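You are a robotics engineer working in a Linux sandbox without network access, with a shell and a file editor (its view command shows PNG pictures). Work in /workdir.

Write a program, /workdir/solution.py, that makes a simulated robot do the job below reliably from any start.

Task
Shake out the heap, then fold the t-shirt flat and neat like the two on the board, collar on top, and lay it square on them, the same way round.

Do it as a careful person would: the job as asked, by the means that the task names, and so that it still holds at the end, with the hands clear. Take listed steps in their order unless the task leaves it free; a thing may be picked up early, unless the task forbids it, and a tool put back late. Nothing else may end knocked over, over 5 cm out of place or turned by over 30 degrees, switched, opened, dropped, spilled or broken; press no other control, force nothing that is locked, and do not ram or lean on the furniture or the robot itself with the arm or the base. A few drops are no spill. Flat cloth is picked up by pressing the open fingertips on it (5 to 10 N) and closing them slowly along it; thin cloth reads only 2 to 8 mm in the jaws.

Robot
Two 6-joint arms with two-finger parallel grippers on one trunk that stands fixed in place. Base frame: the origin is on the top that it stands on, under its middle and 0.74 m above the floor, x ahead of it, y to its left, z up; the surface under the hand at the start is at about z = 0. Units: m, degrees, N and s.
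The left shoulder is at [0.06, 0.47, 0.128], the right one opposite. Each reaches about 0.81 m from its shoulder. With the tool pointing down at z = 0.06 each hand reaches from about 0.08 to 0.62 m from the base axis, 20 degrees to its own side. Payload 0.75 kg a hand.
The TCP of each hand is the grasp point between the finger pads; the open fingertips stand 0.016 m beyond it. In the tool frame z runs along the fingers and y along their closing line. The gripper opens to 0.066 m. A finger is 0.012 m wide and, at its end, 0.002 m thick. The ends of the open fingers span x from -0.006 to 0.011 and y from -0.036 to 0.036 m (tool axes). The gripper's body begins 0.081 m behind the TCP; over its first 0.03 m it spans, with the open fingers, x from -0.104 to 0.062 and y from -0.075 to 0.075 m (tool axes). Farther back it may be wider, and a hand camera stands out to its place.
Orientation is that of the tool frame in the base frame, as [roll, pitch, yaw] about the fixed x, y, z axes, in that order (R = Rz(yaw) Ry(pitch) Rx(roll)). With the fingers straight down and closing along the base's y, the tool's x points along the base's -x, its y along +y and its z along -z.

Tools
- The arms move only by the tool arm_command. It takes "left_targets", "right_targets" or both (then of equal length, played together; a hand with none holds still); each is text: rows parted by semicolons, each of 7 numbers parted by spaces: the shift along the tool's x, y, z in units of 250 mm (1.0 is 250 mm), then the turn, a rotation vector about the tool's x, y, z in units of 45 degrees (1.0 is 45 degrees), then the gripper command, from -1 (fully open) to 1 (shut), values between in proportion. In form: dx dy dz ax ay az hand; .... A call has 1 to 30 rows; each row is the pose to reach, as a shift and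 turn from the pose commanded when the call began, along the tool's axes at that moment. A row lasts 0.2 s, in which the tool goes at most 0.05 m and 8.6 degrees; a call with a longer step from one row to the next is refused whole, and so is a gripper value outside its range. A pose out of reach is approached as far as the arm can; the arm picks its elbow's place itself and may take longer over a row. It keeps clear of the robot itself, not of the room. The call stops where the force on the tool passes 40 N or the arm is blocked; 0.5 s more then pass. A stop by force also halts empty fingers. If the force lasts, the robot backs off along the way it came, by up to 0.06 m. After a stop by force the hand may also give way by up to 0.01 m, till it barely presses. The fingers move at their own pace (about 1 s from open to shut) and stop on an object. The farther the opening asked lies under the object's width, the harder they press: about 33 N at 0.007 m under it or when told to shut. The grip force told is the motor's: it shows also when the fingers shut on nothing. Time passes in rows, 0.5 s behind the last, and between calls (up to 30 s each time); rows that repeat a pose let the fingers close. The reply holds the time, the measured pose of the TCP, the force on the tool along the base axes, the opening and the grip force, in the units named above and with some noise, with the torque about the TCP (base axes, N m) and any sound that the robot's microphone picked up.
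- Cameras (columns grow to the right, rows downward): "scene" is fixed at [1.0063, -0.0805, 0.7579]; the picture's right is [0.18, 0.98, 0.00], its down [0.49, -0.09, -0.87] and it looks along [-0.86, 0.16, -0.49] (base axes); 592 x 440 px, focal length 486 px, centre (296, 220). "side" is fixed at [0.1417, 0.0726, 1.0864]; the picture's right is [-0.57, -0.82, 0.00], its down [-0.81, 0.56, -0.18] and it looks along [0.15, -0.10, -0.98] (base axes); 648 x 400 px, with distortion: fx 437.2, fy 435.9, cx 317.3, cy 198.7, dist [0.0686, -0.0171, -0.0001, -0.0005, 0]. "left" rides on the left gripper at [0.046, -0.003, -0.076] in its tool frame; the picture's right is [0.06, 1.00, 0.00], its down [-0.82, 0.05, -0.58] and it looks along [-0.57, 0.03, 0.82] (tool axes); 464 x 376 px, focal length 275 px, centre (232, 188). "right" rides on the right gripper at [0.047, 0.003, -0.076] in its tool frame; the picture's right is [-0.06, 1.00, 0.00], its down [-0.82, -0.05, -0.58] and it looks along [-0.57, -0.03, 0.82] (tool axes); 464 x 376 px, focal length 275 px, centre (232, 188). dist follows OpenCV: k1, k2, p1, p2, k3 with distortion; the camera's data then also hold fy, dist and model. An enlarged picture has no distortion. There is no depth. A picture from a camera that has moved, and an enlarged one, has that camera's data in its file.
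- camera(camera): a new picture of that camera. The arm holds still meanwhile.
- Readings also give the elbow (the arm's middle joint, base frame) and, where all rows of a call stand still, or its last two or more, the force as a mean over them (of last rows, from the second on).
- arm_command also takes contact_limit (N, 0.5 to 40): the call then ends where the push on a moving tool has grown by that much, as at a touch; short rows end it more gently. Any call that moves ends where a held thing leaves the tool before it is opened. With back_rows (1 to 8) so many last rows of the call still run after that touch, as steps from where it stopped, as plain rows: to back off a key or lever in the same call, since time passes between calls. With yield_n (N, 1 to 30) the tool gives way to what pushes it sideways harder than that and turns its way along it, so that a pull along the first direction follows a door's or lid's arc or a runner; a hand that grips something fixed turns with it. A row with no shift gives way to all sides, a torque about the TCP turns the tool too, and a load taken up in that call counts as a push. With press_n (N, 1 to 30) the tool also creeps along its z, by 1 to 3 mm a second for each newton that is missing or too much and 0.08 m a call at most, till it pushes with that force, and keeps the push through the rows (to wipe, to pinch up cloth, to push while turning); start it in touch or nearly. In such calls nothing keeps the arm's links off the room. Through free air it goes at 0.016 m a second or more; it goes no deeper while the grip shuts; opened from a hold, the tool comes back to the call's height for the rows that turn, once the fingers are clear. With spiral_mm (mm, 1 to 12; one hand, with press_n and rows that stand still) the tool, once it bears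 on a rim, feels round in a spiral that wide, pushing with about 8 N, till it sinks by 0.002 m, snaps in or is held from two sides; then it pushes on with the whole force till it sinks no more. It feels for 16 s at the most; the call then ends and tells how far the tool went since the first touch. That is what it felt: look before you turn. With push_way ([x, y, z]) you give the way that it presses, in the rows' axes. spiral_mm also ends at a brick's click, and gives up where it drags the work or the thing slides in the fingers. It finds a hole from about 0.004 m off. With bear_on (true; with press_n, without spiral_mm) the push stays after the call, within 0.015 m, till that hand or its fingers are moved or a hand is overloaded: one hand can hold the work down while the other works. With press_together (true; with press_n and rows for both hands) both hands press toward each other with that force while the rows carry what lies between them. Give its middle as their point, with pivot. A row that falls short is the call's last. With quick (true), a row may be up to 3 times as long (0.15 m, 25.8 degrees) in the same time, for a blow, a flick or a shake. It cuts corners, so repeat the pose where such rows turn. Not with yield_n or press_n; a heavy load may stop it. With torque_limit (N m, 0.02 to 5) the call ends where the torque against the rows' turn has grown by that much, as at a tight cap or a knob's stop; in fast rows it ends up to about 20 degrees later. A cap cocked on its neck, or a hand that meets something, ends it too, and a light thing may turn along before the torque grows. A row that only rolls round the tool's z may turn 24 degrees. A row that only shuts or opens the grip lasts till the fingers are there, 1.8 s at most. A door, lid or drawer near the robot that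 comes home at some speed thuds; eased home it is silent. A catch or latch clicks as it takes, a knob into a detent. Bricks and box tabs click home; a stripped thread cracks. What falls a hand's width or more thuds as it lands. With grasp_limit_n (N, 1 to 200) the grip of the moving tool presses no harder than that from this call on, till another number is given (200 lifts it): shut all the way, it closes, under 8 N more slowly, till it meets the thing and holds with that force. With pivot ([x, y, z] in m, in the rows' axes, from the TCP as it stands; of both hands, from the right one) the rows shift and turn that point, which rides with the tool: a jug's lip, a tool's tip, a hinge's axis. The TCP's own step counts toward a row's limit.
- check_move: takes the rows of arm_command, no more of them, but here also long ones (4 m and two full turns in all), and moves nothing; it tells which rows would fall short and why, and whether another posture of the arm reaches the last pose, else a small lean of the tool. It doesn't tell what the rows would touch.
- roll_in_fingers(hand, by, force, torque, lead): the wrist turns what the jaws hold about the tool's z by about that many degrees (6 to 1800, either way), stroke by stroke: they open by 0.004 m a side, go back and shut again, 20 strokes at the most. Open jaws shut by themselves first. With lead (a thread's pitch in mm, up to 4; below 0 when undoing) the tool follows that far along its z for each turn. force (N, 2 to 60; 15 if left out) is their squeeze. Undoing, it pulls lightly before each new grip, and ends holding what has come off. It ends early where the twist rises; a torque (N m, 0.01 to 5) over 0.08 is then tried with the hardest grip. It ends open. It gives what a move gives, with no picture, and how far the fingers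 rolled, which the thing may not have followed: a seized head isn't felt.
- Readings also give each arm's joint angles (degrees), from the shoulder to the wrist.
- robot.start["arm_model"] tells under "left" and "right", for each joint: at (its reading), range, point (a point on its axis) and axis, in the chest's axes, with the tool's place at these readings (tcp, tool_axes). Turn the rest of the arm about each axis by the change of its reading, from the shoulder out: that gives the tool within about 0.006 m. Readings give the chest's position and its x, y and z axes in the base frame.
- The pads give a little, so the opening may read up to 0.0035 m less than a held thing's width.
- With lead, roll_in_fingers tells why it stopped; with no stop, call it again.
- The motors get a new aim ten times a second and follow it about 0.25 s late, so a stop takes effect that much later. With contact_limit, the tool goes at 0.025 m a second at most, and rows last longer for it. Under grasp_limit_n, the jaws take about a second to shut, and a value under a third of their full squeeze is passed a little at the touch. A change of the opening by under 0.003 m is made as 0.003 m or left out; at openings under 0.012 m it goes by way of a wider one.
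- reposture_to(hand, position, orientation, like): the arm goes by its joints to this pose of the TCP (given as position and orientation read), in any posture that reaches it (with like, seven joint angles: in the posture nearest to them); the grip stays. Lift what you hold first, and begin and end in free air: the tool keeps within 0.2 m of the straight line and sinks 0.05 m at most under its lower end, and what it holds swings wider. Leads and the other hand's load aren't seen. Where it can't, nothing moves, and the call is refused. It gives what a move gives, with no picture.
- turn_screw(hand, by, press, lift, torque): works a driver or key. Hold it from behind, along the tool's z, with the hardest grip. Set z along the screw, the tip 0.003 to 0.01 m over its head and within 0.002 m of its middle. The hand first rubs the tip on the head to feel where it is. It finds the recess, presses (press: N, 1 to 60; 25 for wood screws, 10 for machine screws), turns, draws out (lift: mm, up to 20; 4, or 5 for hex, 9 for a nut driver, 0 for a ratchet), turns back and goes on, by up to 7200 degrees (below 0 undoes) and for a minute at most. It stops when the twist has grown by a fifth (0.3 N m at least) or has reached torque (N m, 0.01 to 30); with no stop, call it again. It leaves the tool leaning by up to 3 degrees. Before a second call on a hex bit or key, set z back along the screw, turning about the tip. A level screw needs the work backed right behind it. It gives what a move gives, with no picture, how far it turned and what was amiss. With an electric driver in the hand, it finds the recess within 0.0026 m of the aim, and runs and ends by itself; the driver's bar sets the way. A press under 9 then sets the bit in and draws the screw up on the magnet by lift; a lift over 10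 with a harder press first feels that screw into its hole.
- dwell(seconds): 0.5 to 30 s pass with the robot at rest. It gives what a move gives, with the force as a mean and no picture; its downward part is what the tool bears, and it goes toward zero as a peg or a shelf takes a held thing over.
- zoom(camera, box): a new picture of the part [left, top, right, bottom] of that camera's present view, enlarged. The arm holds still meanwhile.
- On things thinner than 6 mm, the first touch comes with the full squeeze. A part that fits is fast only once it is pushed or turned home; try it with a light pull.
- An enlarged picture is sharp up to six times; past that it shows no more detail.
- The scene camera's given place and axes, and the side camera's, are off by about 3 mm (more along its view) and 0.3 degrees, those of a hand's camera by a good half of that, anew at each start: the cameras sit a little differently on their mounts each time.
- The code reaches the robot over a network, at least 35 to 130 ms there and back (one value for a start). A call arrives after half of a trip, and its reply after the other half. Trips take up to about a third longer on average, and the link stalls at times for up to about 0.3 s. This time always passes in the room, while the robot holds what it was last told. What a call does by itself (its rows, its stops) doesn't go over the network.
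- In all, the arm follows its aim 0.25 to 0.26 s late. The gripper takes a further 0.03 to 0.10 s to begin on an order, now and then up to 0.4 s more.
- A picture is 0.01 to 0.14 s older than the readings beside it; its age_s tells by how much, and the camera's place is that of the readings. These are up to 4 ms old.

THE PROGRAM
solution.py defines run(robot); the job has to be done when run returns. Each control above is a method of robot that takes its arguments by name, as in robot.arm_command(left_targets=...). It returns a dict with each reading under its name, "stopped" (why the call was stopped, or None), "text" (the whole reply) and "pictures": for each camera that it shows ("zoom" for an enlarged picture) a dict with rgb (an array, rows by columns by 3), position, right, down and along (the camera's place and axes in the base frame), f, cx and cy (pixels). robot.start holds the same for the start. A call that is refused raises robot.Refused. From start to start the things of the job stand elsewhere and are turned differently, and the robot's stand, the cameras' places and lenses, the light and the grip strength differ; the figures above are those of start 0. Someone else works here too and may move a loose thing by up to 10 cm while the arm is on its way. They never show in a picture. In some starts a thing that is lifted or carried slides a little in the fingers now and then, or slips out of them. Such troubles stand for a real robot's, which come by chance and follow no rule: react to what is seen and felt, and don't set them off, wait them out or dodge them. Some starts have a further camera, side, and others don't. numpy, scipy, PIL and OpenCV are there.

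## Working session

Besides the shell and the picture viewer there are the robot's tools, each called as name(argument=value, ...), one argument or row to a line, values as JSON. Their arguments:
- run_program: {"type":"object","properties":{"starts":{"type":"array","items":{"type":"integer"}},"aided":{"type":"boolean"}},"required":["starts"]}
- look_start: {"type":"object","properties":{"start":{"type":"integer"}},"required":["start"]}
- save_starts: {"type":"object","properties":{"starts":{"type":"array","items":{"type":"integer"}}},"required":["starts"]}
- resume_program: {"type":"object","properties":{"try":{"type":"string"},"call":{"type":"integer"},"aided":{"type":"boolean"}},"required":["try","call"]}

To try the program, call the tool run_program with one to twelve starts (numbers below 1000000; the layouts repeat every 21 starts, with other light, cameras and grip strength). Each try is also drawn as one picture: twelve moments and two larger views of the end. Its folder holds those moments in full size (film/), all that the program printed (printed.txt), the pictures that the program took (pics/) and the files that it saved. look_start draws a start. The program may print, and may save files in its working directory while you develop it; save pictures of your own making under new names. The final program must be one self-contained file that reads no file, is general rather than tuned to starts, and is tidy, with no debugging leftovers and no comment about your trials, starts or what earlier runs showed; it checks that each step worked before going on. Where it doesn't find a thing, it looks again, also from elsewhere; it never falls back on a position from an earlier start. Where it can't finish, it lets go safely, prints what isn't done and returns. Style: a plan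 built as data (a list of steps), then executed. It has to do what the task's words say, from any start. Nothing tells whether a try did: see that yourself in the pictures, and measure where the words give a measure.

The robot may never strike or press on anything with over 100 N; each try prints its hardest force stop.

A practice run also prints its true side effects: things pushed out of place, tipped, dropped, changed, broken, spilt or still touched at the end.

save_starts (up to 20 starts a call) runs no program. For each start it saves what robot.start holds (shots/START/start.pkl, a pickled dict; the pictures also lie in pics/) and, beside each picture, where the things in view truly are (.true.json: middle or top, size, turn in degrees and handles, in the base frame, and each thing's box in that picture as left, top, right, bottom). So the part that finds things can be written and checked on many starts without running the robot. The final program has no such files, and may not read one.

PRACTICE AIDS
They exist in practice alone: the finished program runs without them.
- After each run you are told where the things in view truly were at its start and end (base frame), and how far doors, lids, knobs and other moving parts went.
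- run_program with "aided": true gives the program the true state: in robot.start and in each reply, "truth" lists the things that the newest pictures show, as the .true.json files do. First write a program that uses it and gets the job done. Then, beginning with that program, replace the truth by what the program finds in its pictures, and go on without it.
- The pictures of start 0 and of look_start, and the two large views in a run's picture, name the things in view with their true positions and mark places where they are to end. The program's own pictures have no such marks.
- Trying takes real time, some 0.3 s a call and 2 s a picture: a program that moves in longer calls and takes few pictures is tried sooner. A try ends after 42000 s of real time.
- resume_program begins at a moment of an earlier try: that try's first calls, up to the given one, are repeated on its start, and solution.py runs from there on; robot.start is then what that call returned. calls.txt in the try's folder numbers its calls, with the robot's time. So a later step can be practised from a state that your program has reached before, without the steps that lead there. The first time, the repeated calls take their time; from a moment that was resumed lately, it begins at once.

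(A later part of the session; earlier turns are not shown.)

```bash
cd /workdir; cat src/e_hands.py
```

```text
TRAIL, RUN_UP = 0.48, 0.27  # it takes that far to trail the shirt, and to lay the doubled shirt down
PARK = {'left': pose((0.31, 0.52, 0.28), opening=JAWS), 'right': pose((0.27, -0.48, 0.28), opening=JAWS)}
OVERLOOK = pose((0.16, -0.3, 0.4), tilt=20, roll=-90, opening=JAWS)  # the right hand's camera looks down on the middle of the table


def stop(places, speed=0.25, turn=0, point=(0, 0)):
    """A place for each hand on a route. The jaws turn by turn, and the fingers point that many degrees aside."""
    return dict(places=places, speed=speed, turn=turn, point=np.asarray(point))


def line_turn(before, after):
    """How far the line between the hands turns."""
    return wrap(bearing(np.subtract(after['left'][:2], after['right'][:2])) - bearing(np.subtract(before['left'][:2], before['right'][:2])))


def abreast(frame, width, t, z):
    """Places for the two hands side by side in a frame, each at its own t and z if two are given."""
    return dict(zip(HANDS, raised(frame.place(np.column_stack([(-width / 2, width / 2), np.broadcast_to(t, 2)])), z)))


def lengthwise(frame, s, ts, z):
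    """Places for the two hands one behind the other in a frame, each at its own t."""
    return {hand: raised(frame.place((s, t)), z) for hand, t in zip(HANDS, ts)}


def standing(hand, place, ways, leans, opening):
    """Poses at a place for jaws that close along each of the ways, with the fingers pointing that many degrees to its left."""
    closing = raised(heading(ways), 0)
    fingers = Rotation.from_rotvec(closing * np.asarray(leans)[:, None], degrees=True).apply((0, 0, -1))
    return poses_from(hand, place, np.stack([np.cross(closing, fingers), closing, fingers], -1), opening)


class Hands:
    """Pinches, carries and lets go of cloth, in poses that keep clear of the robot and the room."""

    def __init__(self, arms, eyes):
        self.arms, self.eyes = arms, eyes

    def holding(self):
        return [hand for hand in HANDS if self.arms.holds(hand)]

    def check(self, hands):
        if not all(self.arms.holds(hand) for hand in hands):
            raise Slip('the cloth slipped out')

    def cheapest(self, options):
        """Of each hand's poses with their costs, the cheapest with room to spare, and the cost."""
        short = {}
        for hand, (poses, costs) in options.items():
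            gap = clearance(hand, poses, self.arms.room)
            costs = costs + 60 * np.maximum(0.025 - gap, 0) + 1000 * (gap < 0)
            best = np.argsort(costs)[:24]
            short[hand] = poses[best], costs[best]
        picks = np.array(list(itertools.product(*(range(len(costs)) for _, costs in short.values()))))
        poses = {hand: short[hand][0][picks[:, i]] for i, hand in enumerate(short)}
        total = sum(short[hand][1][picks[:, i]] for i, hand in enumerate(short))
        if len(short) == 2:
            gap = gap_between(poses)
            total = total + 60 * np.maximum(0.04 - gap, 0) + 1000 * (gap < 0.012)
        if total.min() >= 1000:
            raise Trouble('there is no room for the hands')
        return {hand: poses[hand][total.argmin()] for hand in poses}, total.min()

    def pinches(self, targets, ends=None, turn=0, leeway=90, surface=0.0, kept=(), flips=(0, 180), opening=PINCH):
        """Poses that pinch at each hand's (place, way of closing) and can go on, turning, to its end; and their cost."""
        options = {hand: (self.arms.aim[hand][None], np.zeros(1)) for hand in kept}
        for hand, (place, way) in targets.items():
            twist, lean, flip = np.array(list(itertools.product(range(-leeway, leeway + 1, 15), range(-45, 46, 9), flips))).T
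            poses = standing(hand, raised(place[:2], surface + 0.004), bearing(way) + twist + flip, lean, opening)
            later = poses[:, ROLL] - turn + (wrap(azimuth(hand, ends[hand]) - azimuth(hand, place)) if ends else 0)
            options[hand] = poses, abs(twist) / 35 + abs(lean) / 25 + (poses[:, ROLL] / 130) ** 2 + (later / 130) ** 4
        poses, cost = self.cheapest(options)
        return {hand: poses[hand] for hand in targets}, cost

    def pinch(self, poses, view):
        """Press the open fingertips on the cloth and shut them, once it is sure that the cloth still lies as in the view."""
        high, low = ({hand: changed(p, z=p[Z] + height) for hand, p in poses.items()} for height in (0.15, 0.035))
        self.arms.move(*self.release(poses), leg(high, 0.7, swing=True), leg(low, 0.4))
        if view and not self.holding() and self.eyes.has_moved(view):
            raise Miss('the shirt was moved')
        down = {hand: changed(p, xy=2 * p[:2] - self.arms.measured(hand)[:2], z=p[Z] + 0.006) for hand, p in poses.items()}
        shut = {hand: changed(p, opening=0) for hand, p in down.items()}
        with contextlib.suppress(Trouble):
            self.arms.move(leg(down, 0.1), leg(down, 0.1, rows=4), leg(shut, 0.1), press_n=7)
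        if set(poses) - set(self.holding()):
            raise Miss('a pinch caught no cloth')

    def route(self, stops, start=None):
        """Legs through the stops, and their cost. The jaws of two hands turn with the line between them."""
        last, legs, total = dict(start or self.arms.aim), [], 0
        twisted = dict.fromkeys(HANDS, 0)
        for places, speed, turn, point in (s.values() for s in stops):
            shares, twists = (0, 0.5, 1) if point.any() else (0,), (0, -20, 20, -45, 45, -80, 80, -120, 120)
            tilt, share, twist = np.array(list(itertools.product(range(-48, 121, 3), shares, twists))).T
            options, rolls = {}, {}
            for hand, place in places.items():
                lean, forward = Frame((0, 0), azimuth(hand, place)).local(point)
                rolls[hand] = last[hand][ROLL] - twisted[hand] + wrap(azimuth(hand, place) - azimuth(hand, last[hand])) - turn
                poses = changed(np.tile(pose(place), (len(tilt), 1)), tilt=tilt, lean=lean * share, roll=rolls[hand] + twist)
                costs = abs(twist) / 30 + abs(tilt - last[hand][TILT]) / 90 + abs(lean) * (1 - share) / 35
                options[hand] = poses, costs + abs(tilt - forward - max(200 * place[Z] - 40, 0)) / 35
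            poses, cost = self.cheapest(options)
            twisted.update({hand: poses[hand][ROLL] - rolls[hand] for hand in poses})
            legs.append(leg(poses, speed))
            last.update(poses)
            total += cost
        return legs, total

    def carry(self, stops, exact=False):
        """Carry the cloth through the stops. To end exactly, halt short of the last and make up for how far the arms are off."""
        legs, _ = self.route(stops)
        if exact:
            before, last = [self.arms.aim, *(stretch['poses'] for stretch in legs)][-2:]
            legs[-1] = dict(legs[-1], poses={hand: p + (before[hand] - p) * 0.03 / distance(before[hand][:3], p[:3]) for hand, p in last.items()})
            self.arms.move(*legs)
            taut = unit(self.arms.aim['left'][:3] - self.arms.aim['right'][:3]) * (len(last) == 2)
            for hand, p in last.items():
                off = self.arms.aim[hand][:3] - self.arms.measured(hand)[:3]
                p[:3] += off - (off @ taut) * taut
            legs = [leg(last, 0.1)]
        self.arms.move(*legs)
        self.check(stops[0]['places'])

    def hoist(self, places):
        """Lift the cloth, let it hang from the places, and shake it."""
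        now = {hand: self.arms.aim[hand][:3] for hand in places}
        turn = line_turn(now, places) if len(places) == 2 else 0
        clear = {hand: raised(p[:2], max(p[Z], 0.16)) for hand, p in now.items()}
        half = {hand: (clear[hand] + places[hand]) / 2 for hand in places}
        for hand, place in half.items():
            place[:2] += heading(azimuth(hand, place)) * max(0.23 - distance(place[:2], SHOULDER[hand][:2]), 0)
        legs, _ = self.route([stop(clear, 0.35), stop(half, 0.5, turn / 2), stop(places, 0.5, turn / 2)])
        up = legs[-1]['poses']
        down = {hand: changed(p, z=p[Z] - 0.12) for hand, p in up.items()}
        self.arms.move(*legs, *[leg(down, 0.7), leg(up, 0.7)] * 2)
        self.check(places)

    def release(self, hands):
        """Legs that open the jaws and rise out of the cloth."""
        here = {hand: changed(self.arms.aim[hand], opening=max(self.arms.aim[hand][OPENING], PINCH)) for hand in hands}
        legs = [leg(here)] if any(self.arms.aim[hand][OPENING] == 0 for hand in hands) else []
        if any(p[Z] < 0.15 for p in here.values()):
            back = {hand: p - pose(0.035 * tool_axes(hand, p[None])[0, :, 2] - (0, 0, 0.005)) for hand, p in here.items()}
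            legs += [leg(back, 0.2), leg({hand: changed(p, z=max(p[Z], 0.17)) for hand, p in back.items()}, 0.6)]
        return legs

    def park(self, hands=HANDS):
        """Let go and get out of the cameras' way."""
        if any(distance(self.arms.aim[hand][:3], PARK[hand][:3]) > 0.01 for hand in hands):
            self.arms.move(*self.release(hands), leg({hand: PARK[hand] for hand in hands}, 0.7, swing=True))


class Sites:
    """Finds the places on the table that leave the most room for each piece of work."""

    def __init__(self, eyes):
        self.room, self.sweep = eyes.room, eyes.sweep
        self.off_robot = 4 * np.min([distance(GRID, 0) - MAST[0][2], *(distance(GRID, foot[:2]) - 0.08 for foot in SHOULDER.values())], 0)
        self.access = {hand: self.access_map(hand) for hand in HANDS}
        self.reach = {hand: 0.75 - distance(GRID, SHOULDER[hand][:2]) for hand in HANDS}
        self.middle = GRID.reshape(-1, 2)[np.min([self.room, *self.access.values()], 0).argmax()]

    def access_map(self, hand):
        """How deep each place lies in the part of the table where the hand can pinch."""
        places = raised(GRID[3::6, 3::6].reshape(-1, 2), 0.005)
        good = np.zeros(len(places), bool)
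        for tilt, roll in ((0, 0), (0, 90), (20, 0), (40, 0)):
            good |= clearance(hand, np.hstack([places, np.tile((tilt, 0, roll, 0), (len(places), 1))]), []) > 0
        return np.minimum(2 * depth_in(np.kron(good.reshape(CELLS // 6, -1), np.ones((6, 6))) > 0), self.room - 0.015)

    def roomiest(self, needs, angles, reach):
        """The frame that best meets needs of (map, local places, least depth), and the margin that is left."""
        def rate(place):
            margins = [lookup(field, place(points)).min(1) - least for field, points, least in needs]
            return -0.01 * np.log(np.exp(np.divide(margins, -0.01).clip(-50, 50)).sum(0))

        frame, _ = best_frame(rate, self.middle, angles, reach, 0.025)
        return best_frame(rate, frame.origin, frame.angle + np.arange(-6, 7, 3), 0.02, 0.005)

    @functools.cache
    def lane(self, hand):
        """Where one hand can trail the shirt along the table. It ends at the origin, and t runs to the tail."""
        tail = lattice(0.06, 0.09, 0.045) + (0, TRAIL - 0.02)
        return self.roomiest([(self.room, np.vstack([tail, lattice(0.05, 0.1, 0.05) + (0, 0.18)]), 0), (self.room, (0, 0), 0.03),
                              (self.access[hand], (0, 0), 0), (self.reach[hand], (0, TRAIL), 0.02),
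                              (self.access[other(hand)], tail, 0)], range(-70, 1, 10) if hand == 'left' else range(40, 111, 10), 0.4)[0]

    def drawing_needs(self, width, run):
        """What it takes for both hands, that far apart, to draw the shirt that far to the origin."""
        needs = [(self.off_robot, lattice(width / 2, 0.1, 0.02) + (0, 0.1), 0), (self.sweep, lattice(0.16, 0.15, 0.05) + (0, 0.2), -0.025)]
        for hand, s in zip(HANDS, (-width / 2, width / 2)):
            needs += [(self.access[hand], (s, 0), 0), (self.room, (s, 0), 0), (self.reach[hand], (s, run), 0.02),
                      (-3 * self.reach[hand], lattice(0.01, 0.15, 0.05) + (s, 0.2), -3 * 0.58)]
        return needs

    @functools.cache
    def landing(self, width):
        """Where both hands can draw the shirt out. They end on either side of the origin, and t runs to the tail."""
        corner = (0.24 if width < 0.33 else 0.15, 0.28)
        needs = [(self.sweep, np.add(corner, [(0, 0), (0, 0.12)]), 0.01), (self.room, (-0.154, 0.31), 0.005), (self.sweep, (0.15, 0.3), 0.05),
                 (self.access['right'], corner, 0), (self.access['left'], [corner, (-0.15, 0.28)], 0)]
        return self.roomiest(needs + self.drawing_needs(width, 0.36), range(5, 46, 10), 0.25)[0]

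    def runway(self):
        """Where the shirt can be drawn out by its hem, to be taken by its middle or by its right side next."""
        hem, shoulder = SIDE_GRIPS - (0, SIDE_GRIPS[0, 1])
        needs = [(self.sweep, lattice(SIDE, 0.04, 0.04) + (0, 0.4), -0.02), (self.access['left'], [hem, (-0.145, 0.21)], 0.01),
                 (self.access['right'], shoulder, 0.01), (self.sweep, shoulder, 0.055)]
        return self.roomiest(needs + self.drawing_needs(HEM_HOLD, 0.36), range(-15, 46, 10), 0.25)[0]

    def berth(self):
        """Where the shirt can lie flat, its hem toward the left arm, so that both its sides can be pinched."""
        body = lattice(0.16, 0.22, 0.04) + (0, MIDWAY)
        needs = [(self.off_robot, body, 0), (self.sweep, np.vstack([body, (0.25, 0.12)]), -0.015), (2 * self.room, 0.9 * body, 0.03)]
        needs += [(self.access[hand], [(s, MIDWAY), end], 0.02) for hand, s, end in zip(HANDS, (-0.14, 0.14), SIDE_GRIPS)]
        return self.roomiest(needs, range(-75, -34, 10), 0.15)[0]

    def pocket(self):
        """Where the doubled shirt can be laid, clear of the bay. The origin is the middle of its fold."""
        off_bay = depth_in(~painted(corners(BAY, BOARD)))
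        piece = np.vstack([lattice(SIDE, 0.1, 0.04) + (0, 0.1), (0.26, 0.15)])
        needs = [(off_bay, piece, 0.015), (self.off_robot, piece, 0), (self.sweep, np.vstack([piece, lattice(0.12, 0.01, 0.04) + (0, RUN_UP)]), -0.01),
                 (self.room, [(-0.09, 0), (-0.09, 0.16), (-0.04, FOLDED[1])], 0), (self.reach['left'], (-0.145, RUN_UP), 0.08),
                 (-self.reach['left'], (-0.145, 0), -0.52), (self.access['right'], (0.145, 0), 0)]
        needs += [(self.access[hand], (SIDE_FOLD, t), 0.02) for hand, t in zip(HANDS, FOLD_GRIPS)]
        return self.roomiest(needs, range(-50, -9, 10), 0.25)[0]
```

```bash
cd /workdir; cat src/f_board.py
```

```text
SHOWN, TAPER = np.array([0.205, 0.231]), 0.06  # the pile's outline, which narrows toward its lower end
NAME = 0.018  # the line of letters lies that far above the middle of a folded shirt
STEPS = np.arange(14) * 0.015  # how far a stroke has gone
DRIFT = 0.12  # a stroke may go astray by that share of its length
DRAG = dict(press_n=9, push_way=np.array([0, 0, -1]))
GYRATION = 0.18  # friction holds the board back as if at that radius
RIM = 0.129  # the t of the board's bare rim, beyond the collars
LOOKOUT = pose((-0.09, 0.172, 0.4), tilt=35, lean=5, roll=-150, opening=JAWS)  # the left hand's camera looks down on the bay


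class Glimpse:
    """The pile as a camera shows it near where it is expected: the rays to its outline and the places of its print."""

    def __init__(self, sight, tint, expected, margin, fingertips=None):
        self.eye, self.light, self.pivot = sight.eye, sight.light, fingertips
        searched = sight.seen & sight.behind(expected, margin)
        red = sight.coloured(tint) & searched
        self.cloth = largest(closed(red, 0.012), red)
        require(area(self.cloth) > 0.008, 'the pile is not seen')
        self.marks = GRID[(depth_in(self.cloth) > 0.008) & (sight.light > -0.45) & (sight.strength < 0.2)]
        edge = outline(self.cloth)[::2]
        fingers = grown(depth_in((sight.light < -0.75) & (sight.strength < 0.25)) > 0.018, 0.022)
        hidden = ~searched | (~sight.clear if fingertips is None else fingers)
        self.rays = raised(edge[~lookup(grown(hidden, 0.006), edge)], sight.height) - sight.eye

    def places(self, rays, height, tilt=(0, 0, 0)):
        """Where rays meet a level. A hand is turned by an unknown tilt about its fingertips."""
        eye = self.eye
        if self.pivot is not None:
            turn = Rotation.from_rotvec(tilt)
            eye, rays = self.pivot + turn.apply(eye - self.pivot), turn.apply(rays)
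        return eye[:2] + rays[:, :2] * ((height - eye[2]) / rays[:, 2:])

    def creasing(self, name):
        """How unevenly the cloth is lit below the line of letters."""
        plain = (depth_in(self.cloth) > 0.012) & ~grown(painted(cv2.convexHull(self.marks.astype(np.float32))[:, 0]), 0.008)
        shade, weight = (cv2.GaussianBlur(field * plain, (0, 0), 8) for field in (self.light, 1.0))
        plain &= name.local(GRID)[..., 1] < 0.01
        return abs(cv2.GaussianBlur(self.light, (0, 0), 0.8)[plain] - shade[plain] / weight[plain]).sum() / max(plain.sum(), 1)

    def rough_frame(self):
        """The print lies toward the hem."""
        require(len(self.marks) > 20, 'the way round of the pile is not seen')
        middle, _, angle = cv2.minAreaRect(GRID[self.cloth].astype(np.float32))
        away = bearing(middle - self.marks.mean(0))
        return Frame(middle, away + wrap(angle - away, 90))


def outside(glimpses, pile, top, size=SHOWN, tilt=(0, 0, 0)):
    """How far each ray passes outside the pile, along s and along t, at the level where it comes closest."""
    levels = [np.vstack([glimpse.places(glimpse.rays, height, tilt) for glimpse in glimpses]) for height in np.linspace(0.018, top - 0.01, 3)]
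    local = pile.local(levels)
    off = abs(local) - size / 2 + np.maximum(-local[..., 1:], 0) * (TAPER, 0)
    return off[off.max(2).argmin(0), np.arange(off.shape[1])]


def fit_pile(glimpses, guess, top):
    """The pile's frame that agrees best with the glimpses, and the tilt of the hand."""
    def off(values):
        return outside(glimpses, Frame(values[:2], values[2]), top, values[3:5], values[5:])

    def misses(values):
        return np.r_[off(values).max(1), (values[3:5] - SHOWN).repeat(20) * 0.3, values[5:] * 0.1]

    require(sum(len(glimpse.rays) for glimpse in glimpses) > 40, 'the pile is not seen')
    values = [*guess.origin, guess.angle, *SHOWN, 0, 0, 0]
    for loss in ('soft_l1', 'cauchy'):
        values = optimize.least_squares(misses, values, loss=loss, f_scale=0.003, x_scale=[1, 1, 300, 1, 1, 3, 3, 3]).x
    fitting = (abs(off(values)) < 0.006) & (off(values) < 0.006).all(1, keepdims=True)
    require(fitting.any(1).mean() > 0.5 and fitting.sum(0).min() > 20, 'the pile is not made out')
    return Frame(values[:2], values[2]), values[5:]


class Strokes:
    """The ways to drag the board with fingertips that press on a surface and lean. A stroke takes a hitch some way, both
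    in the board's own axes, and so moves the board along an arc. Places are complex here: t - is."""

    def __init__(self, hitches, surface, closings, leans):
        self.surface, self.stances = surface, np.transpose(list(itertools.product(closings, leans)))
        s, t, self.ways = np.transpose([(s, t, way) for s, t in hitches for way in range(0, 360, 15)])
        self.hitches, way = t - 1j * s, np.exp(1j * np.radians(self.ways))
        self.wrists, self.failures = self.hitches - (HAND + FINGERTIP) * np.sin(np.radians(np.median(leans))), np.zeros(len(s))
        rates = (self.hitches.conj() * way).imag / (GYRATION ** 2 + abs(self.hitches) ** 2)
        self.turns = rates[:, None] * STEPS
        self.shifts = (way - 1j * rates * self.hitches)[:, None] * STEPS * np.exp(0.5j * self.turns) * np.sinc(self.turns / 2 / np.pi)

    def frames(self, start, kind, steps):
        shifts = self.shifts[kind, :steps + 1]
        return [Frame(start.place((-shift.imag, shift.real)), start.angle + np.degrees(turn)) for shift, turn in zip(shifts, self.turns[kind])]

    def hitch(self, kind):
        return -self.hitches[kind].imag, self.hitches[kind].real

    def poses(self, kind, frames):
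        """The left hand's poses for a stroke through the frames."""
        ways, leans = self.stances
        poses = np.stack([standing('left', raised(frame.place(self.hitch(kind)), self.surface), frame.angle + ways, leans, PINCH)
                          for frame in frames], 1)
        gaps = clearance('left', poses.reshape(-1, 7), []).reshape(len(poses), -1).min(1)
        best = np.argmin(60 * np.maximum(0.025 - gaps, 0) + abs(leans - leans[0]) / 20 + (poses[:, :, ROLL] ** 2).max(1) / 130 ** 2)
        require(gaps[best] > 0.004, 'the hand has no room')
        return poses[best]

    def search(self, start, goal, shift, turn, discs):
        """The first strokes (kind, steps) of the best ways to get that near the goal and keep the board off the discs (x, y, radius)."""
        places, angles, costs = np.array([complex(*start.origin)]), np.radians([start.angle]), np.zeros(1)
        firsts, found = None, []
        for _ in range(4):
            places = places[:, None, None] + np.exp(1j * angles)[:, None, None] * self.shifts
            angles = angles[:, None, None] + self.turns
            facing = np.exp(1j * angles)
            hand, wrist = (places + facing * part[:, None] for part in (self.hitches, self.wrists))
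            lack = np.maximum(abs(abs(wrist - complex(*SHOULDER['left'][:2])) - 0.39) - 0.17, 0) + np.maximum(0.11 - abs(hand + 0.01), 0)
            for x, y, radius in discs:
                local = (complex(x, y) - places) / facing
                gap = np.hypot(np.maximum(abs(local.real) - BOARD[1] / 2, 0), np.maximum(abs(local.imag) - BOARD[0] / 2, 0))
                lack += np.maximum(radius + DRIFT * STEPS - gap, 0)
            costs = (costs[:, None, None] + 0.02 + 0.03 * self.failures[:, None] + 0.1 * STEPS + 4 * lack.cumsum(2) + (STEPS == 0)).ravel()
            places, angles = places.ravel(), angles.ravel()
            left = np.hypot(abs(places - complex(*goal.origin)), shift / turn * wrap(np.degrees(angles) - goal.angle))
            left = np.maximum(left - shift / 3, 0)
            best = np.argsort(costs + left)[:30000]
            cells = np.rint(np.column_stack([places[best].real, places[best].imag, 0.25 * angles[best]]) / 0.015)
            best = best[np.sort(np.unique(cells, axis=0, return_index=True)[1])[:600000 // self.turns.size]]
            firsts = best if firsts is None else firsts[best // self.turns.size]
            places, angles, costs = places[best], angles[best], costs[best]
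            found += zip(costs + 3 * left[best], firsts)
        return [divmod(first, len(STEPS)) for first in dict.fromkeys(first for _, first in sorted(found))]


class Board:
    """Finds the board with the pile, and slides it about with the left hand. Only that hand reaches it where it belongs."""

    def __init__(self, arms, eyes, hands):
        self.arms, self.eyes, self.hands = arms, eyes, hands
        self.home, self.top, self.lag = None, PILE_TOP, 0.01
        self.by_pile = Strokes(lattice(0.065, 0.08, 0.07), PILE_TOP, range(0, 360, 45), (0, -15, 15))
        self.by_rim = Strokes([(s, RIM) for s in (-0.09, -0.045, 0, 0.045, 0.09)], BOARD_TOP, [-90], (-23, -17, -12))

    def glimpse_from(self, there, expected, margin):
        self.arms.move(*self.hands.release(['left']), leg({'left': there}, 0.5, swing=True), leg({'left': there}, rows=2))
        return Glimpse(self.eyes.sight('left', self.top - 0.005), self.eyes.tint, expected, margin, self.arms.measured('left')[:3])

    def glimpse(self, expected, margin, back, height):
        """Look at a place with the left hand's camera, from nearer its shoulder."""
        back = min(back, distance(expected.origin, SHOULDER['left'][:2]) - 0.21)
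        spot = Frame(expected.origin, azimuth('left', expected.origin)).place((0, -back))
        tilt = max(bearing((height + 0.045, back + 0.046)) - 47, -22)
        return self.glimpse_from(pose(raised(spot, height), tilt=tilt, opening=JAWS), expected, margin)

    def from_afar(self, expected, margin):
        """The glimpses of the fixed cameras."""
        self.hands.park()
        glimpses = []
        for camera in self.eyes.cameras:
            with contextlib.suppress(Trouble):
                glimpses.append(Glimpse(self.eyes.sight(camera, self.top - 0.005), self.eyes.tint, expected, margin))
        return glimpses

    def locate(self, expected, margin=0.05):
        """Find the pile near where it is expected: with the fixed cameras and, if they do not make it out, the hand's as well."""
        glimpses = self.from_afar(expected, margin)
        with contextlib.suppress(Trouble):
            return self.eyes.note_pile(fit_pile(glimpses, expected, self.top)[0])
        glimpses += [self.glimpse(expected, margin + 0.03, *view) for view in ((0.2, 0.27), (0.1, 0.27), (0.2, 0.13))]
        self.eyes.note_pile(fit_pile(glimpses, expected, self.top)[0])

    def find(self):
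        """Find the pile afresh: first where it was, or where the fixed cameras saw other cloth, then all round behind the mast."""
        seen = sorted((GRID[blob].mean(0) for blob in blobs(self.eyes.elsewhere & grown(self.eyes.top, 0.1), 0.004)), key=np.linalg.norm)
        guesses = [place for place in seen if distance(place, SHOULDER['left'][:2]) < 0.65][:1]
        guesses += [SHOULDER['left'][:2] + 0.45 * heading(angle) for angle in (-135, -165, -110)]
        for guess in ([self.eyes.pile.origin] if self.eyes.pile else []) + guesses:
            with contextlib.suppress(Trouble):
                middle = GRID[self.glimpse(Frame(guess, 0), 0.15, 0.2, 0.27).cloth].mean(0)
                return self.locate(self.glimpse(Frame(middle, 0), 0.12, 0.2, 0.27).rough_frame())
        raise Trouble('the pile is not found')

    def track(self, expected):
        """Find the pile where it is expected, or else afresh."""
        try:
            self.locate(expected)
        except Trouble:
            self.find()

    def rim_place(self, hitch, height):
        """Where a hitch lies, as the board's wooden border shows at that height to the hand just above it."""
        def rate(place):
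            return lookup(closeness, place(border)).sum(1) - 100 * distance(place(hitch)[:, 0], pile.place(hitch))

        sight, pile, half = self.eyes.sight('left', height), self.eyes.pile, BOARD / 2 - 0.002
        near = sight.seen & (distance(GRID, pile.place(hitch)) < 0.1)
        table = near & (sight.light >= np.percentile(sight.light[near], 85))
        red, yellow = -np.diff(sight.tint - np.median(sight.tint[table], 0)).transpose(2, 0, 1)
        wood = sight.seen & (yellow > 0.12) & (red > 0) & (red < 1.6 * yellow) & (sight.light > sight.light[table].mean() - 1)
        closeness, border = ndimage.gaussian_filter(wood * 2.0, 1.5), lattice(*half, 0.005)
        border = border[(abs(border) > half - 0.001).any(1)]
        board, rating = best_frame(rate, pile.origin, pile.angle + np.arange(-15, 15.1, 1.5), 0.05, 0.002)
        require(rating > 8, 'the rim of the board is not seen')
        return board.place(hitch)

    def press(self, spot):
        """Lower the fingertips onto a spot and press till they sink no more."""
        self.arms.move(leg({'left': changed(spot, z=spot[Z] + 0.013)}, 0.08), strictly=True)
        for _ in range(4):
            before = self.arms.aim['left']
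            self.arms.move(leg({'left': before}, rows=6), **DRAG)
            if before[Z] - self.arms.aim['left'][Z] < 0.004:
                break

    def hitch_on(self, spot, hitch):
        """Set the fingertips on a hitch. The rim is narrow: aim at it by eye, and see that they have come down on it."""
        fingers, outward = tool_axes('left', spot[None])[0, :, 2], self.eyes.pile.axes[1]
        above, near = ({'left': spot + pose(fingers / fingers[2] * height + (0, 0, 0.013))} for height in (0.13, 0.035))
        self.arms.move(*self.hands.release(['left']), leg(above, 0.6, swing=True))
        self.arms.move(leg(near, 0.3), leg(near), strictly=True)
        place = self.rim_place(hitch, BOARD_TOP) if hitch[1] == RIM else spot[:2]
        spot = changed(spot, xy=place + self.arms.aim['left'][:2] - self.arms.measured('left')[:2])
        for _ in range(3):
            self.press(spot)
            tip = self.arms.measured('left')
            beyond = (tip[:2] - self.rim_place(hitch, tip[Z] - 0.005)) @ outward if hitch[1] == RIM else 0
            if beyond < 0.009:
                return
            self.arms.move(leg({'left': changed(tip, z=spot[Z] + 0.03, opening=PINCH)}, 0.15), strictly=True)
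            spot[:2] -= min(beyond, 0.012) * outward
        raise Trouble('the fingers do not come down on the rim')

    def stroke(self, poses):
        """Take the board along under the pressing fingertips. Overshoot by what the arm lags."""
        poses[:, :3] += self.arms.aim['left'][:3] - poses[0, :3]
        way, end = unit(poses[-1, :2] - poses[-2, :2]), poses[-1, :2]
        beyond = changed(poses[-1], xy=end + self.lag * way)
        self.arms.move(*(leg({'left': p}, 0.1) for p in [*poses[1:], beyond, beyond]), **DRAG)
        self.lag = np.clip(self.lag + (end - self.arms.aim['left'][:2]) @ way, 0.005, 0.03)

    def pat(self, places):
        """Pat the top shirt down at these places of the pile."""
        legs, pile = self.hands.release(['left']), self.eyes.pile
        for place in pile.place(places):
            down = self.hands.pinches({'left': (place, pile.axes[1])}, leeway=0, surface=PILE_TOP)[0]['left']
            down = changed(down, opening=0.05)
            up = {'left': changed(down, z=self.top + 0.05)}
            legs += [leg(up, 0.45), leg({'left': down}, 0.2), leg({'left': down}), leg(up, 0.2)]
        self.arms.move(*legs)

    def judge(self):
        """From above: how much of the print shows, how far it is off the pile's middle and turned, the pile's size and its creasing."""
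        glimpse = self.glimpse_from(LOOKOUT, self.eyes.pile, 0.11)
        require(len(glimpse.marks) > 20, 'the front of the shirt does not show')
        pile, tilt = fit_pile([glimpse], self.eyes.pile, self.top)
        name = lettering(glimpse.places(raised(glimpse.marks, self.top - 0.005) - glimpse.eye, self.top, tilt), pile.angle)
        size = np.ptp(np.percentile(self.eyes.pile.local(glimpse.places(glimpse.rays, PILE_TOP, tilt)), (1, 99), 0), axis=0)
        creasing = glimpse.creasing(lettering(glimpse.marks, pile.angle))
        return len(glimpse.marks) * CELL ** 2, pile.local(name.origin) - (0, NAME), wrap(name.angle - pile.angle), size, creasing

    def is_at(self, goal, shift, turn):
        return distance(self.eyes.pile.origin, goal.origin) < shift and abs(wrap(self.eyes.pile.angle - goal.angle)) < turn

    def bring(self, goal, shift, turn, cloth=()):
        """Slide the board till it is that near the goal, looking after each stroke. It keeps off the robot and the cloth.
        Once the shirt is on the pile, the fingers would spoil it there and take the rim instead."""
        discs = [(0, 0, MAST[0][2] + 0.004), (*SHOULDER['left'][:2], 0.118)] + [(*place, 0.008) for place in cloth]
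        strokes = self.by_rim if self.top > PILE_TOP else self.by_pile
        for _ in range(9):
            if self.is_at(goal, shift, turn):
                return
            for kind, steps in strokes.search(self.eyes.pile, goal, shift, turn, discs)[:30]:
                frames = strokes.frames(self.eyes.pile, kind, steps)
                with contextlib.suppress(Trouble):
                    poses = strokes.poses(kind, frames)
                    break
            else:
                raise Trouble('there is no way to move the board')
            hitch, used = strokes.hitch(kind), strokes.hitches == strokes.hitches[kind]
            strokes.failures += used
            self.hitch_on(poses[0], hitch)
            self.stroke(poses)
            self.track(frames[-1])
            strokes.failures -= used * (distance(self.eyes.pile.place(hitch), frames[0].place(hitch)) > STEPS[steps] / 3)
        require(self.is_at(goal, shift, turn), 'the board does not get to its place')
```

```bash
cd /workdir/tmp; cat fin3.py; python fin3.py 026 105 108 109 111 112 113 115 116 118 119 122 125
```

```text
"""fin3.py RUN lanes: unobstructed pre-pat closeup in the true pile frame"""
from zl import *
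from res import inframe
ims=[]; px=int(os.environ.get('PX',270)); N=int(os.environ.get('N',5))
for a in sys.argv[2:]:
    run=f'{sys.argv[1]}_start{a}'; B=blocks(run); C=calls(run)
    for j in [n for n,b in B.items() if 'JUDGE' in b]:
        k=min(n for n,b in B.items() if n>j and '  NOW' in b); T=[eval(l[6:]) for l in B[k].splitlines() if l.startswith('  NOW')]
        f=sorted([t for t in T if 'folded' in t['name']],key=lambda t:-t['centre'][2]); sh=[t for t in T if 'own_corners' in t][0]
        o=np.array(f[0]['centre'][:2]); ang=f[0]['yaw']+90; best=None
        for cam in ('zside','zscene'):
            c=[c for c in C if c[1]==cam and j-8<c[0]<j]
            if not c: continue
            im,to,(S,Tt)=inframe(c[-1][4],o,ang,.068,px,.34)
            if best is None or (best.max(2)==0).mean()>.2: best=im
        im=best
        for mm,col in((0,(0,255,0)),(-.025,(255,255,0)),(.025,(255,255,0))): cv2.rectangle(im,to(o-S*(.1075+mm)+Tt*(.122+mm)),to(o+S*(.1075+mm)-Tt*(.122+mm)),col,1)
        for q in sh['corners']: cv2.circle(im,to(q),3,(0,255,255),1)
        cv2.circle(im,to(sh['neck']),3,(255,255,255),-1); cv2.putText(im,f"{a}:{j}",(2,11),0,.45,(0,0,255),1); ims.append(im)
cv2.imwrite('o.png',tile(ims,N)[...,::-1])
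```

```bash
cd /workdir; cat src/d_shape.py; cat dev/shim.py
```

```text
def inside(polygon, points):
    """How deep the points lie in a polygon and its mirror image."""
    contour = polygon.astype(np.float32)
    return np.array([cv2.pointPolygonTest(contour, (abs(float(s)), float(t)), True) for s, t in points])


SAMPLES = lattice(0.31, 0.29, 0.0125)
IN_BODY = inside(np.vstack([BODY, (-0.1, 0.2), (-0.1, HEM)]), SAMPLES)
IN_SLEEVE = inside(SLEEVE, SAMPLES) > 0
SLEEVE_SWING = (distance(np.column_stack([abs(SAMPLES[:, 0]), SAMPLES[:, 1]]), (0.15, 0.125)) < 0.135) & (abs(SAMPLES[:, 0]) > 0.135)
WEIGHTS = np.select([IN_BODY > 0, IN_SLEEVE, SLEEVE_SWING, IN_BODY > -0.06], [1, 0.6, 0, -1])


class Tip:
    """A corner of the cloth: where to pinch it, the way into the cloth, how far it stands out, and its two straight edges.
    Only the hem has square corners with two long edges."""

    def __init__(self, grip, inward, boldness=0.0, edges=((0, 0), (0, 0))):
        self.grip, self.inward, self.boldness, self.ways = grip, inward, boldness, unit(edges)
        self.skew, self.leg = abs(self.ways[0] @ self.ways[1]), distance(edges, 0).min()
        self.is_square = self.skew < 0.27 and self.leg > 0.06
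        self.is_hem = self.is_square and self.leg > 0.135


def span_hem(view, a, b):
    """Whether two corners are about square and joined by a straight edge as long as the hem."""
    depths = lookup(view.depth, np.linspace(a.grip, b.grip, 12)[1:-1])
    straight = depths.min() > 0.006 and depths.max() < 0.045
    return straight and max(a.skew, b.skew) < 0.42 and min(a.leg, b.leg) > 0.075 and 0.225 < distance(a.grip, b.grip) < 0.33


def straight_start(line):
    """The longest straight stretch at the start of a line."""
    for end in range(8, len(line)):
        if from_segment(line[:end], line[0], line[end]).max() > 0.011:
            return line[end - 1] - line[0]
    return line[-1] - line[0]


def tips(view):
    """The corners of the outline that can be pinched on the free table, the boldest first."""
    edge = outline(depth_in(view.depth > 0.004) > -0.004)[::2]
    cloth = GRID[::2, ::2][view.cloth[::2, ::2]]
    apart = distance(edge[:, None], cloth)
    boldness = sum(0.5 - (apart < radius).sum(1) * (2 * CELL) ** 2 / (np.pi * radius ** 2) for radius in (0.04, 0.08))
    places, found = [], []
    for i in np.argsort(-boldness):
        if boldness[i] > 0.12 and all(distance(edge[i], place) > 0.07 for place in places):
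            places.append(edge[i])
            inward = unit(cloth[apart[i] < 0.05].mean(0) - edge[i])
            grips = edge[i] + np.outer(INSET + np.arange(0, 0.031, 0.005), inward)
            edges = [straight_start(np.roll(edge, -i, 0)), straight_start(np.roll(edge, -i - 1, 0)[::-1])]
            found += [Tip(grip, inward, boldness[i], edges) for grip in grips[lookup(view.room, grips) > 0.012][:1]]
    return found


class Shirt(Frame):
    """The shirt's pattern laid over a view, and how well it fits. It is sought near a frame, if one is given.
    The part that would lie in the unseen region is known to be gathered or folded in."""

    def __init__(self, view, near, unseen):
        evidence = cv2.GaussianBlur((view.cloth * 1.0 - view.bare) * ~unseen, (0, 0), 2)
        used = WEIGHTS != 0

        def rate(place):
            return lookup(evidence, place(SAMPLES[used])) @ WEIGHTS[used] / (WEIGHTS[used] > 0).sum()

        def fitted(frame):
            frame, _ = best_frame(rate, frame.origin, frame.angle + np.arange(-15, 16, 3), 0.048, 0.012)
            return best_frame(rate, frame.origin, frame.angle + np.arange(-3, 3.1, 1), 0.009, 0.003)

        def merit(fit):
            frame, rating = fit
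            return rating + (np.clip(3 * frame.local(self.marks.mean(0))[1], -0.15, 0.15) if self.face_up else 0)

        self.marks = GRID[view.marks]
        self.face_up = area(view.marks) > 0.0005
        first = fitted(near or best_frame(rate, view.middle, range(0, 360, 10), 0.06, 0.02)[0])
        turned = fitted(Frame(first[0].place((0, HEM + COLLAR)), first[0].angle + 180))
        frame, _ = first if merit(first) + 0.15 * (near is not None) >= merit(turned) else turned
        super().__init__(frame.origin, frame.angle)
        places = self.place(SAMPLES)
        cloth, bare = lookup(view.cloth, places), lookup(view.bare, places)
        counted = ~lookup(unseen, places)
        body = (IN_BODY > 0) & counted
        self.shown = body.sum() / (IN_BODY > 0).sum() + 0.3 * (near is not None)
        self.lacking = (bare & body).sum() / body.sum()
        self.covered = (cloth & body).sum() / body.sum()
        self.stray = (cloth & (lookup(view.room, places) > 0) & counted & (IN_BODY < -0.015) & ~SLEEVE_SWING).sum() / body.sum()
        rim = abs(view.depth - INSET + 0.004) < 0.002
        self.rim, self.cramped = self.local(GRID[rim]), np.maximum(0.05 - view.room[rim], 0)

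    def is_open(self):
        return self.shown > 0.82 and self.lacking < 0.2 and self.covered > 0.7 and self.stray < 0.03

    def side_grips(self, side, inboard):
        """Where to pinch the hem and, that much nearer the neck than usual, the shoulder on one side."""
        hem, shoulder = (SIDE_GRIPS + [(0, 0), (-inboard, 0.3 * inboard)]) * (side, 1)
        outward = 0.7 * self.rim @ unit((side, -1))
        grips = self.rim[[np.argmin(distance(self.rim, hem) - outward), np.argmin(distance(self.rim, shoulder) + 1.5 * self.cramped)]]
        require((distance(grips, [hem, shoulder]) < (0.09, 0.07)).all(), 'the edge of the shirt is not there')
        return self.place(grips)


def borders(view, frame, axis, lines):
    """Where the cloth begins and ends along one axis of the frame, on lines at those places on the other axis."""
    along = np.arange(-0.3, 0.3, 0.001)
    covered = lookup(view.cloth, frame.origin + along[:, None, None] * frame.axes[axis] + np.outer(lines, frame.axes[1 - axis]))
    return np.array([along[covered.argmax(0)], along[::-1][covered[::-1].argmax(0)]])


def lettering(marks, about):
    """The frame of the print, which is turned by about that angle: along its line of letters, and over the number below."""
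    def line(angle):
        ts = marks @ heading(angle)
        return ts[ts >= np.median(ts)]

    angle = min(about + np.arange(-40, 40.1, 0.5), key=lambda angle: line(angle).std())
    s, t = Frame((0, 0), angle).local(marks).T
    level = np.percentile(line(angle), (2, 98)).mean()
    number = s[t <= max(level - 0.02, t.min())]
    return Frame(Frame((0, 0), angle).place((np.percentile(number, (2, 98)).mean(), level)), angle)


# ---- development shim
import json, sys, time, traceback
_run, _LOG, _T0 = run, open('log.txt', 'w'), time.time()
def say(*a): print(*a, file=_LOG, flush=True)
def r3(v, n=3): return np.round(np.asarray(v, float), n).tolist()
class TimeUp(BaseException): pass
class Logged:
    def __init__(s, robot):
        s.r, s.start, s.Refused, s.n, s.cpu, s.t, s.last = robot, robot.start, robot.Refused, 0, time.process_time(), 0, robot.start
    def __getattr__(s, name):
        def call(**k):
            if time.time() - _T0 > CAP * 60 and not FINISHING[0]: raise TimeUp()
            cpu = time.process_time() - s.cpu; s.n += 1
            try: r = getattr(s.r, name)(**k)
            except s.Refused as e: s.n -= 1; say('REFUSED', name, e); raise
            finally: s.cpu = time.process_time()
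            s.t = r.get('time_s', s.t); s.last = r
            where = '/'.join(f.name for f in traceback.extract_stack()[:-1] if f.name not in ('run', 'call', 'send', 'move', '<module>', 'w', '<listcomp>', 'co2', 'p2'))
            where = where.split('/')[-3:]
            o = f"[{s.n} t={s.t:.1f} w={time.time()-_T0:.0f} cpu={cpu:.2f}] {name} {'/'.join(where)} " + ' '.join(f'{a}={v.count(";")+1 if a.endswith("targets") else v}' for a, v in k.items())
            for cam, p in (r.get('pictures') or {}).items() if name in ('camera', 'zoom') else ():
                cam = cam if name == 'camera' else 'z' + k['camera']
                cv2.imwrite(f'my{s.n:03d}_{cam}.png', p['rgb'][..., ::-1]); json.dump({a: np.asarray(v).tolist() for a, v in p.items() if a != 'rgb'}, open(f'my{s.n:03d}_{cam}.json', 'w'))
            if r.get('stopped'): o += f" STOP={r['stopped']}"
            for h in HANDS:
                if h + '_targets' in k:
                    o += f"\n     {h[0]} p={r[h+'_position']} o={r[h+'_orientation']} F={r[h+'_contact_force']} op={r[h+'_opening']} gf={r[h+'_grip_force']} q={[round(q) for q in r[h+'_joint angles']]}"
            if name == 'arm_command':
                extra = [l for l in r['text'].splitlines() if not l.startswith(('left_', 'right_', 'time_s', 'chest')) and l.strip()]
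                if extra: o += '\n     TEXT ' + ' | '.join(extra)[:400]
            say(o)
            for t in r.get('truth') or []:
                if t['name'].endswith('t-shirt') and 'own_corners' in t and (name not in ('camera', 'zoom') or k['camera'] != 'side'):
                    say('     TRUTH', json.dumps({a: t.get(a) for a in ('own_corners', 'neck', 'top_z', 'lies_open')}))
            return r
        return call
FINISHING = [False]
def run(robot):
    G = globals()
    c = robot.start['pictures']['scene']['position'] if 'scene' in robot.start.get('pictures', {}) else (0, 0)
    V = VARIANTS.get((round(float(c[0]), 3), round(float(c[1]), 3)), {}); G.update(V); say('variant', V); print('variant', V)
    R = Logged(robot)
    for t in robot.start.get('truth') or []: say('START', t)
    def snap():
        if SNAP: R.camera(camera='scene')
    def after(cls, name, fn):
        old = getattr(cls, name)
        def w(self, *a, **k):
            o = old(self, *a, **k); fn(self, o, *a); return o
        setattr(cls, name, w)
    def sent(self, o, rows, options):
        for h, p in rows.items(): say(f'     {h[0]} aim={r3(p[-1,:3])} {r3(p[-1,3:6],0)} got={r3(self.measured(h)[:3])} {r3(self.measured(h)[3:6],0)}')
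    after(Arms, 'send', sent)
    after(Hands, 'hoist', lambda *a: snap())
    def closeup(cam, points):
        P = robot.start['pictures'].get(cam)
        if P is None or not SNAP: return
        u, v = project(P, np.asarray(points, float)); h, w = P['rgb'].shape[:2]
        box = [int(max(u.min(), 0)), int(max(v.min(), 0)), int(min(u.max(), w - 1)), int(min(v.max(), h - 1))]
        if box[2] - box[0] > 20 and box[3] - box[1] > 20:
            with contextlib.suppress(R.Refused): R.zoom(camera=cam, box=box)
    def carried(self, o, *a):
        if sys._getframe(2).f_code.co_name in ('lay', 'trail', 'put_down'): return
        P = [self.arms.aim[h][:3] for h in HANDS]
        closeup('scene', [p * (1, 1, k) + (x, y, 0.05 * k) for p in P for k in (0, 1) for x in (-.16, .16) for y in (-.12, .12)])
    after(Hands, 'carry', carried)
    def portrait(s, near=True):
        p = s.eyes.pile
        for cam in ('side', 'scene'): closeup(cam, [raised(c, z) for c in corners(p, BOARD + 0.08) for z in (0, 0.09)])
        if SNAP and near:
            with contextlib.suppress(Trouble): s.glimpse(p, 0.1, 0.1, 0.27)
            for t in R.last.get('truth') or []: say('  NOW', t)
    after(Job, 'put_back', lambda s, o: s.board.top > PILE_TOP and portrait(s.board))
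    before0 = Board.pat
    def pat2(s, *a):
        s.hands.park(); portrait(s, near=False); return before0(s, *a)
    Board.pat = pat2
    after(Job, 'measure_piece', lambda s, o: closeup('side', [raised(s.piece.place((a, b)), 0) for a in (-.3, .3) for b in (-.04, .29)]))
    after(Shirt, '__init__', lambda s, o, *a: say(f'  SHIRT n={R.n} o={r3(s.origin)} a={s.angle:.1f} up={s.face_up} shown={s.shown:.2f} lack={s.lacking:.2f} cov={s.covered:.2f} stray={s.stray:.2f} open={s.is_open()}'))
    after(Job, 'survey', lambda s, o: say('  SITES', *[f'{r3(f.origin)} {f.angle}' for f in (s.runway, s.berth, s.pocket)]))
    co = G['cheapest_of']
    def co2(plans, *m):
        why = []
        def p2(plan, *c):
            tag = plan.__name__ + ':' + ','.join('-' if a is None else ('H' if a.is_hem else 'q' if a.is_square else 'o') if isinstance(a, Tip) else str(a) for a in c)
            try: o = plan(*c); why.append((round(float(o[0]), 1), tag)); return o
            except Trouble as e: why.append((999, tag + ' ' + str(e)[-12:])); raise
        try: return co([(p2, *p) for p in plans], *m)
        finally: say('  CHOICE', sys._getframe(1).f_code.co_name, sorted(why)[:4], [w[1] for w in why if w[0] == 999 and ('side' in w[1] or 'H,H' in w[1])][:4])
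    G['cheapest_of'] = co2
    def before(cls, name, fn):
        old = getattr(cls, name)
        def w(self, *a, **k):
            fn(self, *a); return old(self, *a, **k)
        setattr(cls, name, w)
    before(Job, 'lay', lambda s, kind, landing, *a: say(f"  LAY n={R.n} t={R.t:.0f} {kind} {a[:3]}"))
    bm = Job.by_middle
    def bm2(s):
        try: return bm(s)
        except Trouble as e: say('  MIDDLE', e); raise
    Job.by_middle = bm2
    def piled(s, o, p):
        if TRUE and 'truth' in R.last and not any('board' in t['name'] for t in R.last['truth']): sys._getframe(2).f_locals['self'].glimpse(p, 0.1, 0.2, 0.27)
        T = sorted((t for t in R.last.get('truth') or [] if 'own_corners' not in t and 'tub' not in t['name']), key=lambda t: -t['centre'][2])
        say(f'  PILE n={R.n} {r3(p.origin)} {p.angle:.1f}', *[f"| {t['name'][:1]} {r3((p.origin - t['centre'][:2]) * 1000, 0)} {wrap(p.angle - t['yaw'] - 90):.0f}" for t in T])
    after(Eyes, 'note_pile', piled)
    after(Strokes, 'poses', lambda s, o, k, fr: say(f'  STROKE ({-s.hitches[k].imag:.2f},{s.hitches[k].real:.2f}) {s.ways[k]:.0f}x{len(fr)-1} -> {r3(fr[-1].origin)} {fr[-1].angle:.1f}'))
    after(Board, 'rim_place', lambda s, o, h, z: say(f'  RIM n={R.n} shift={r3(s.eyes.pile.axes @ (o - s.eyes.pile.place(h)))} tip={r3(s.eyes.pile.axes @ (s.arms.measured("left")[:2] - o))} z={s.arms.measured("left")[Z]:.3f}', *[f"{t['name'][:1]}={t['centre'][:2]},{t['yaw'] + 90}" for t in R.last.get('truth') or [] if 'board' in t['name'] or 'folded' in t['name']]))
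    bo = G['borders']
    def bo2(v, f, axis, lines):
        o = bo(v, f, axis, lines); say(f'  BORDERS n={R.n} axis={axis} {r3(np.asarray(o)[:, ::max(len(lines) // 3, 1)])}'); return o
    G['borders'] = bo2
    after(Job, 'measure_piece', lambda s, o: say(f'  PIECE {r3(s.piece.origin)} {s.piece.angle:.1f} length={s.length:.3f}'))
    def judged(s, o):
        say(f'  JUDGE n={R.n} shown={o[0] / PRINT_AREA:.2f} off={r3(o[1])} turn={o[2]:.1f} size={r3(o[3])} crease={o[4]:.3f}'); portrait(s)
    after(Board, 'judge', judged)
    req = G['require']
    def soft(c, m):
        if not c and sys._getframe(1).f_code.co_name in SOFT: say('  SOFT', m); print('soft:', m)
        else: req(c, m)
    G['require'] = soft
    def staged(name, fn):
        def w(job):
            say(f'== {name} t={R.t:.0f} n={R.n}')
            try: fn(job)
            except Trouble as e:
                say('  TROUBLE', e, '/'.join(f'{f.name}:{f.lineno}' for f in traceback.extract_tb(e.__traceback__)[1:])); print(f't={R.t:.0f} n={R.n}', end=' '); snap(); raise
        return w
    new = {fn: staged(name, getattr(Job, fn.__name__)) for name, fn, _ in PLAN}
    PLAN[:] = [(name, new[fn], new[back]) for name, fn, back in PLAN]
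    Job.spread = new.get(Job.spread)
    try: _run(R)
    except TimeUp: print('TIME UP'); say('TIME UP')
    except Exception: say(traceback.format_exc()); print(traceback.format_exc()[-600:])
    FINISHING[0] = True
    for cam in robot.start['pictures']:
        if cam in ('side', 'scene'): R.camera(camera=cam)
    print(f't={R.t:.0f} calls={R.n} wall={(time.time()-_T0)/60:.0f} min')
```

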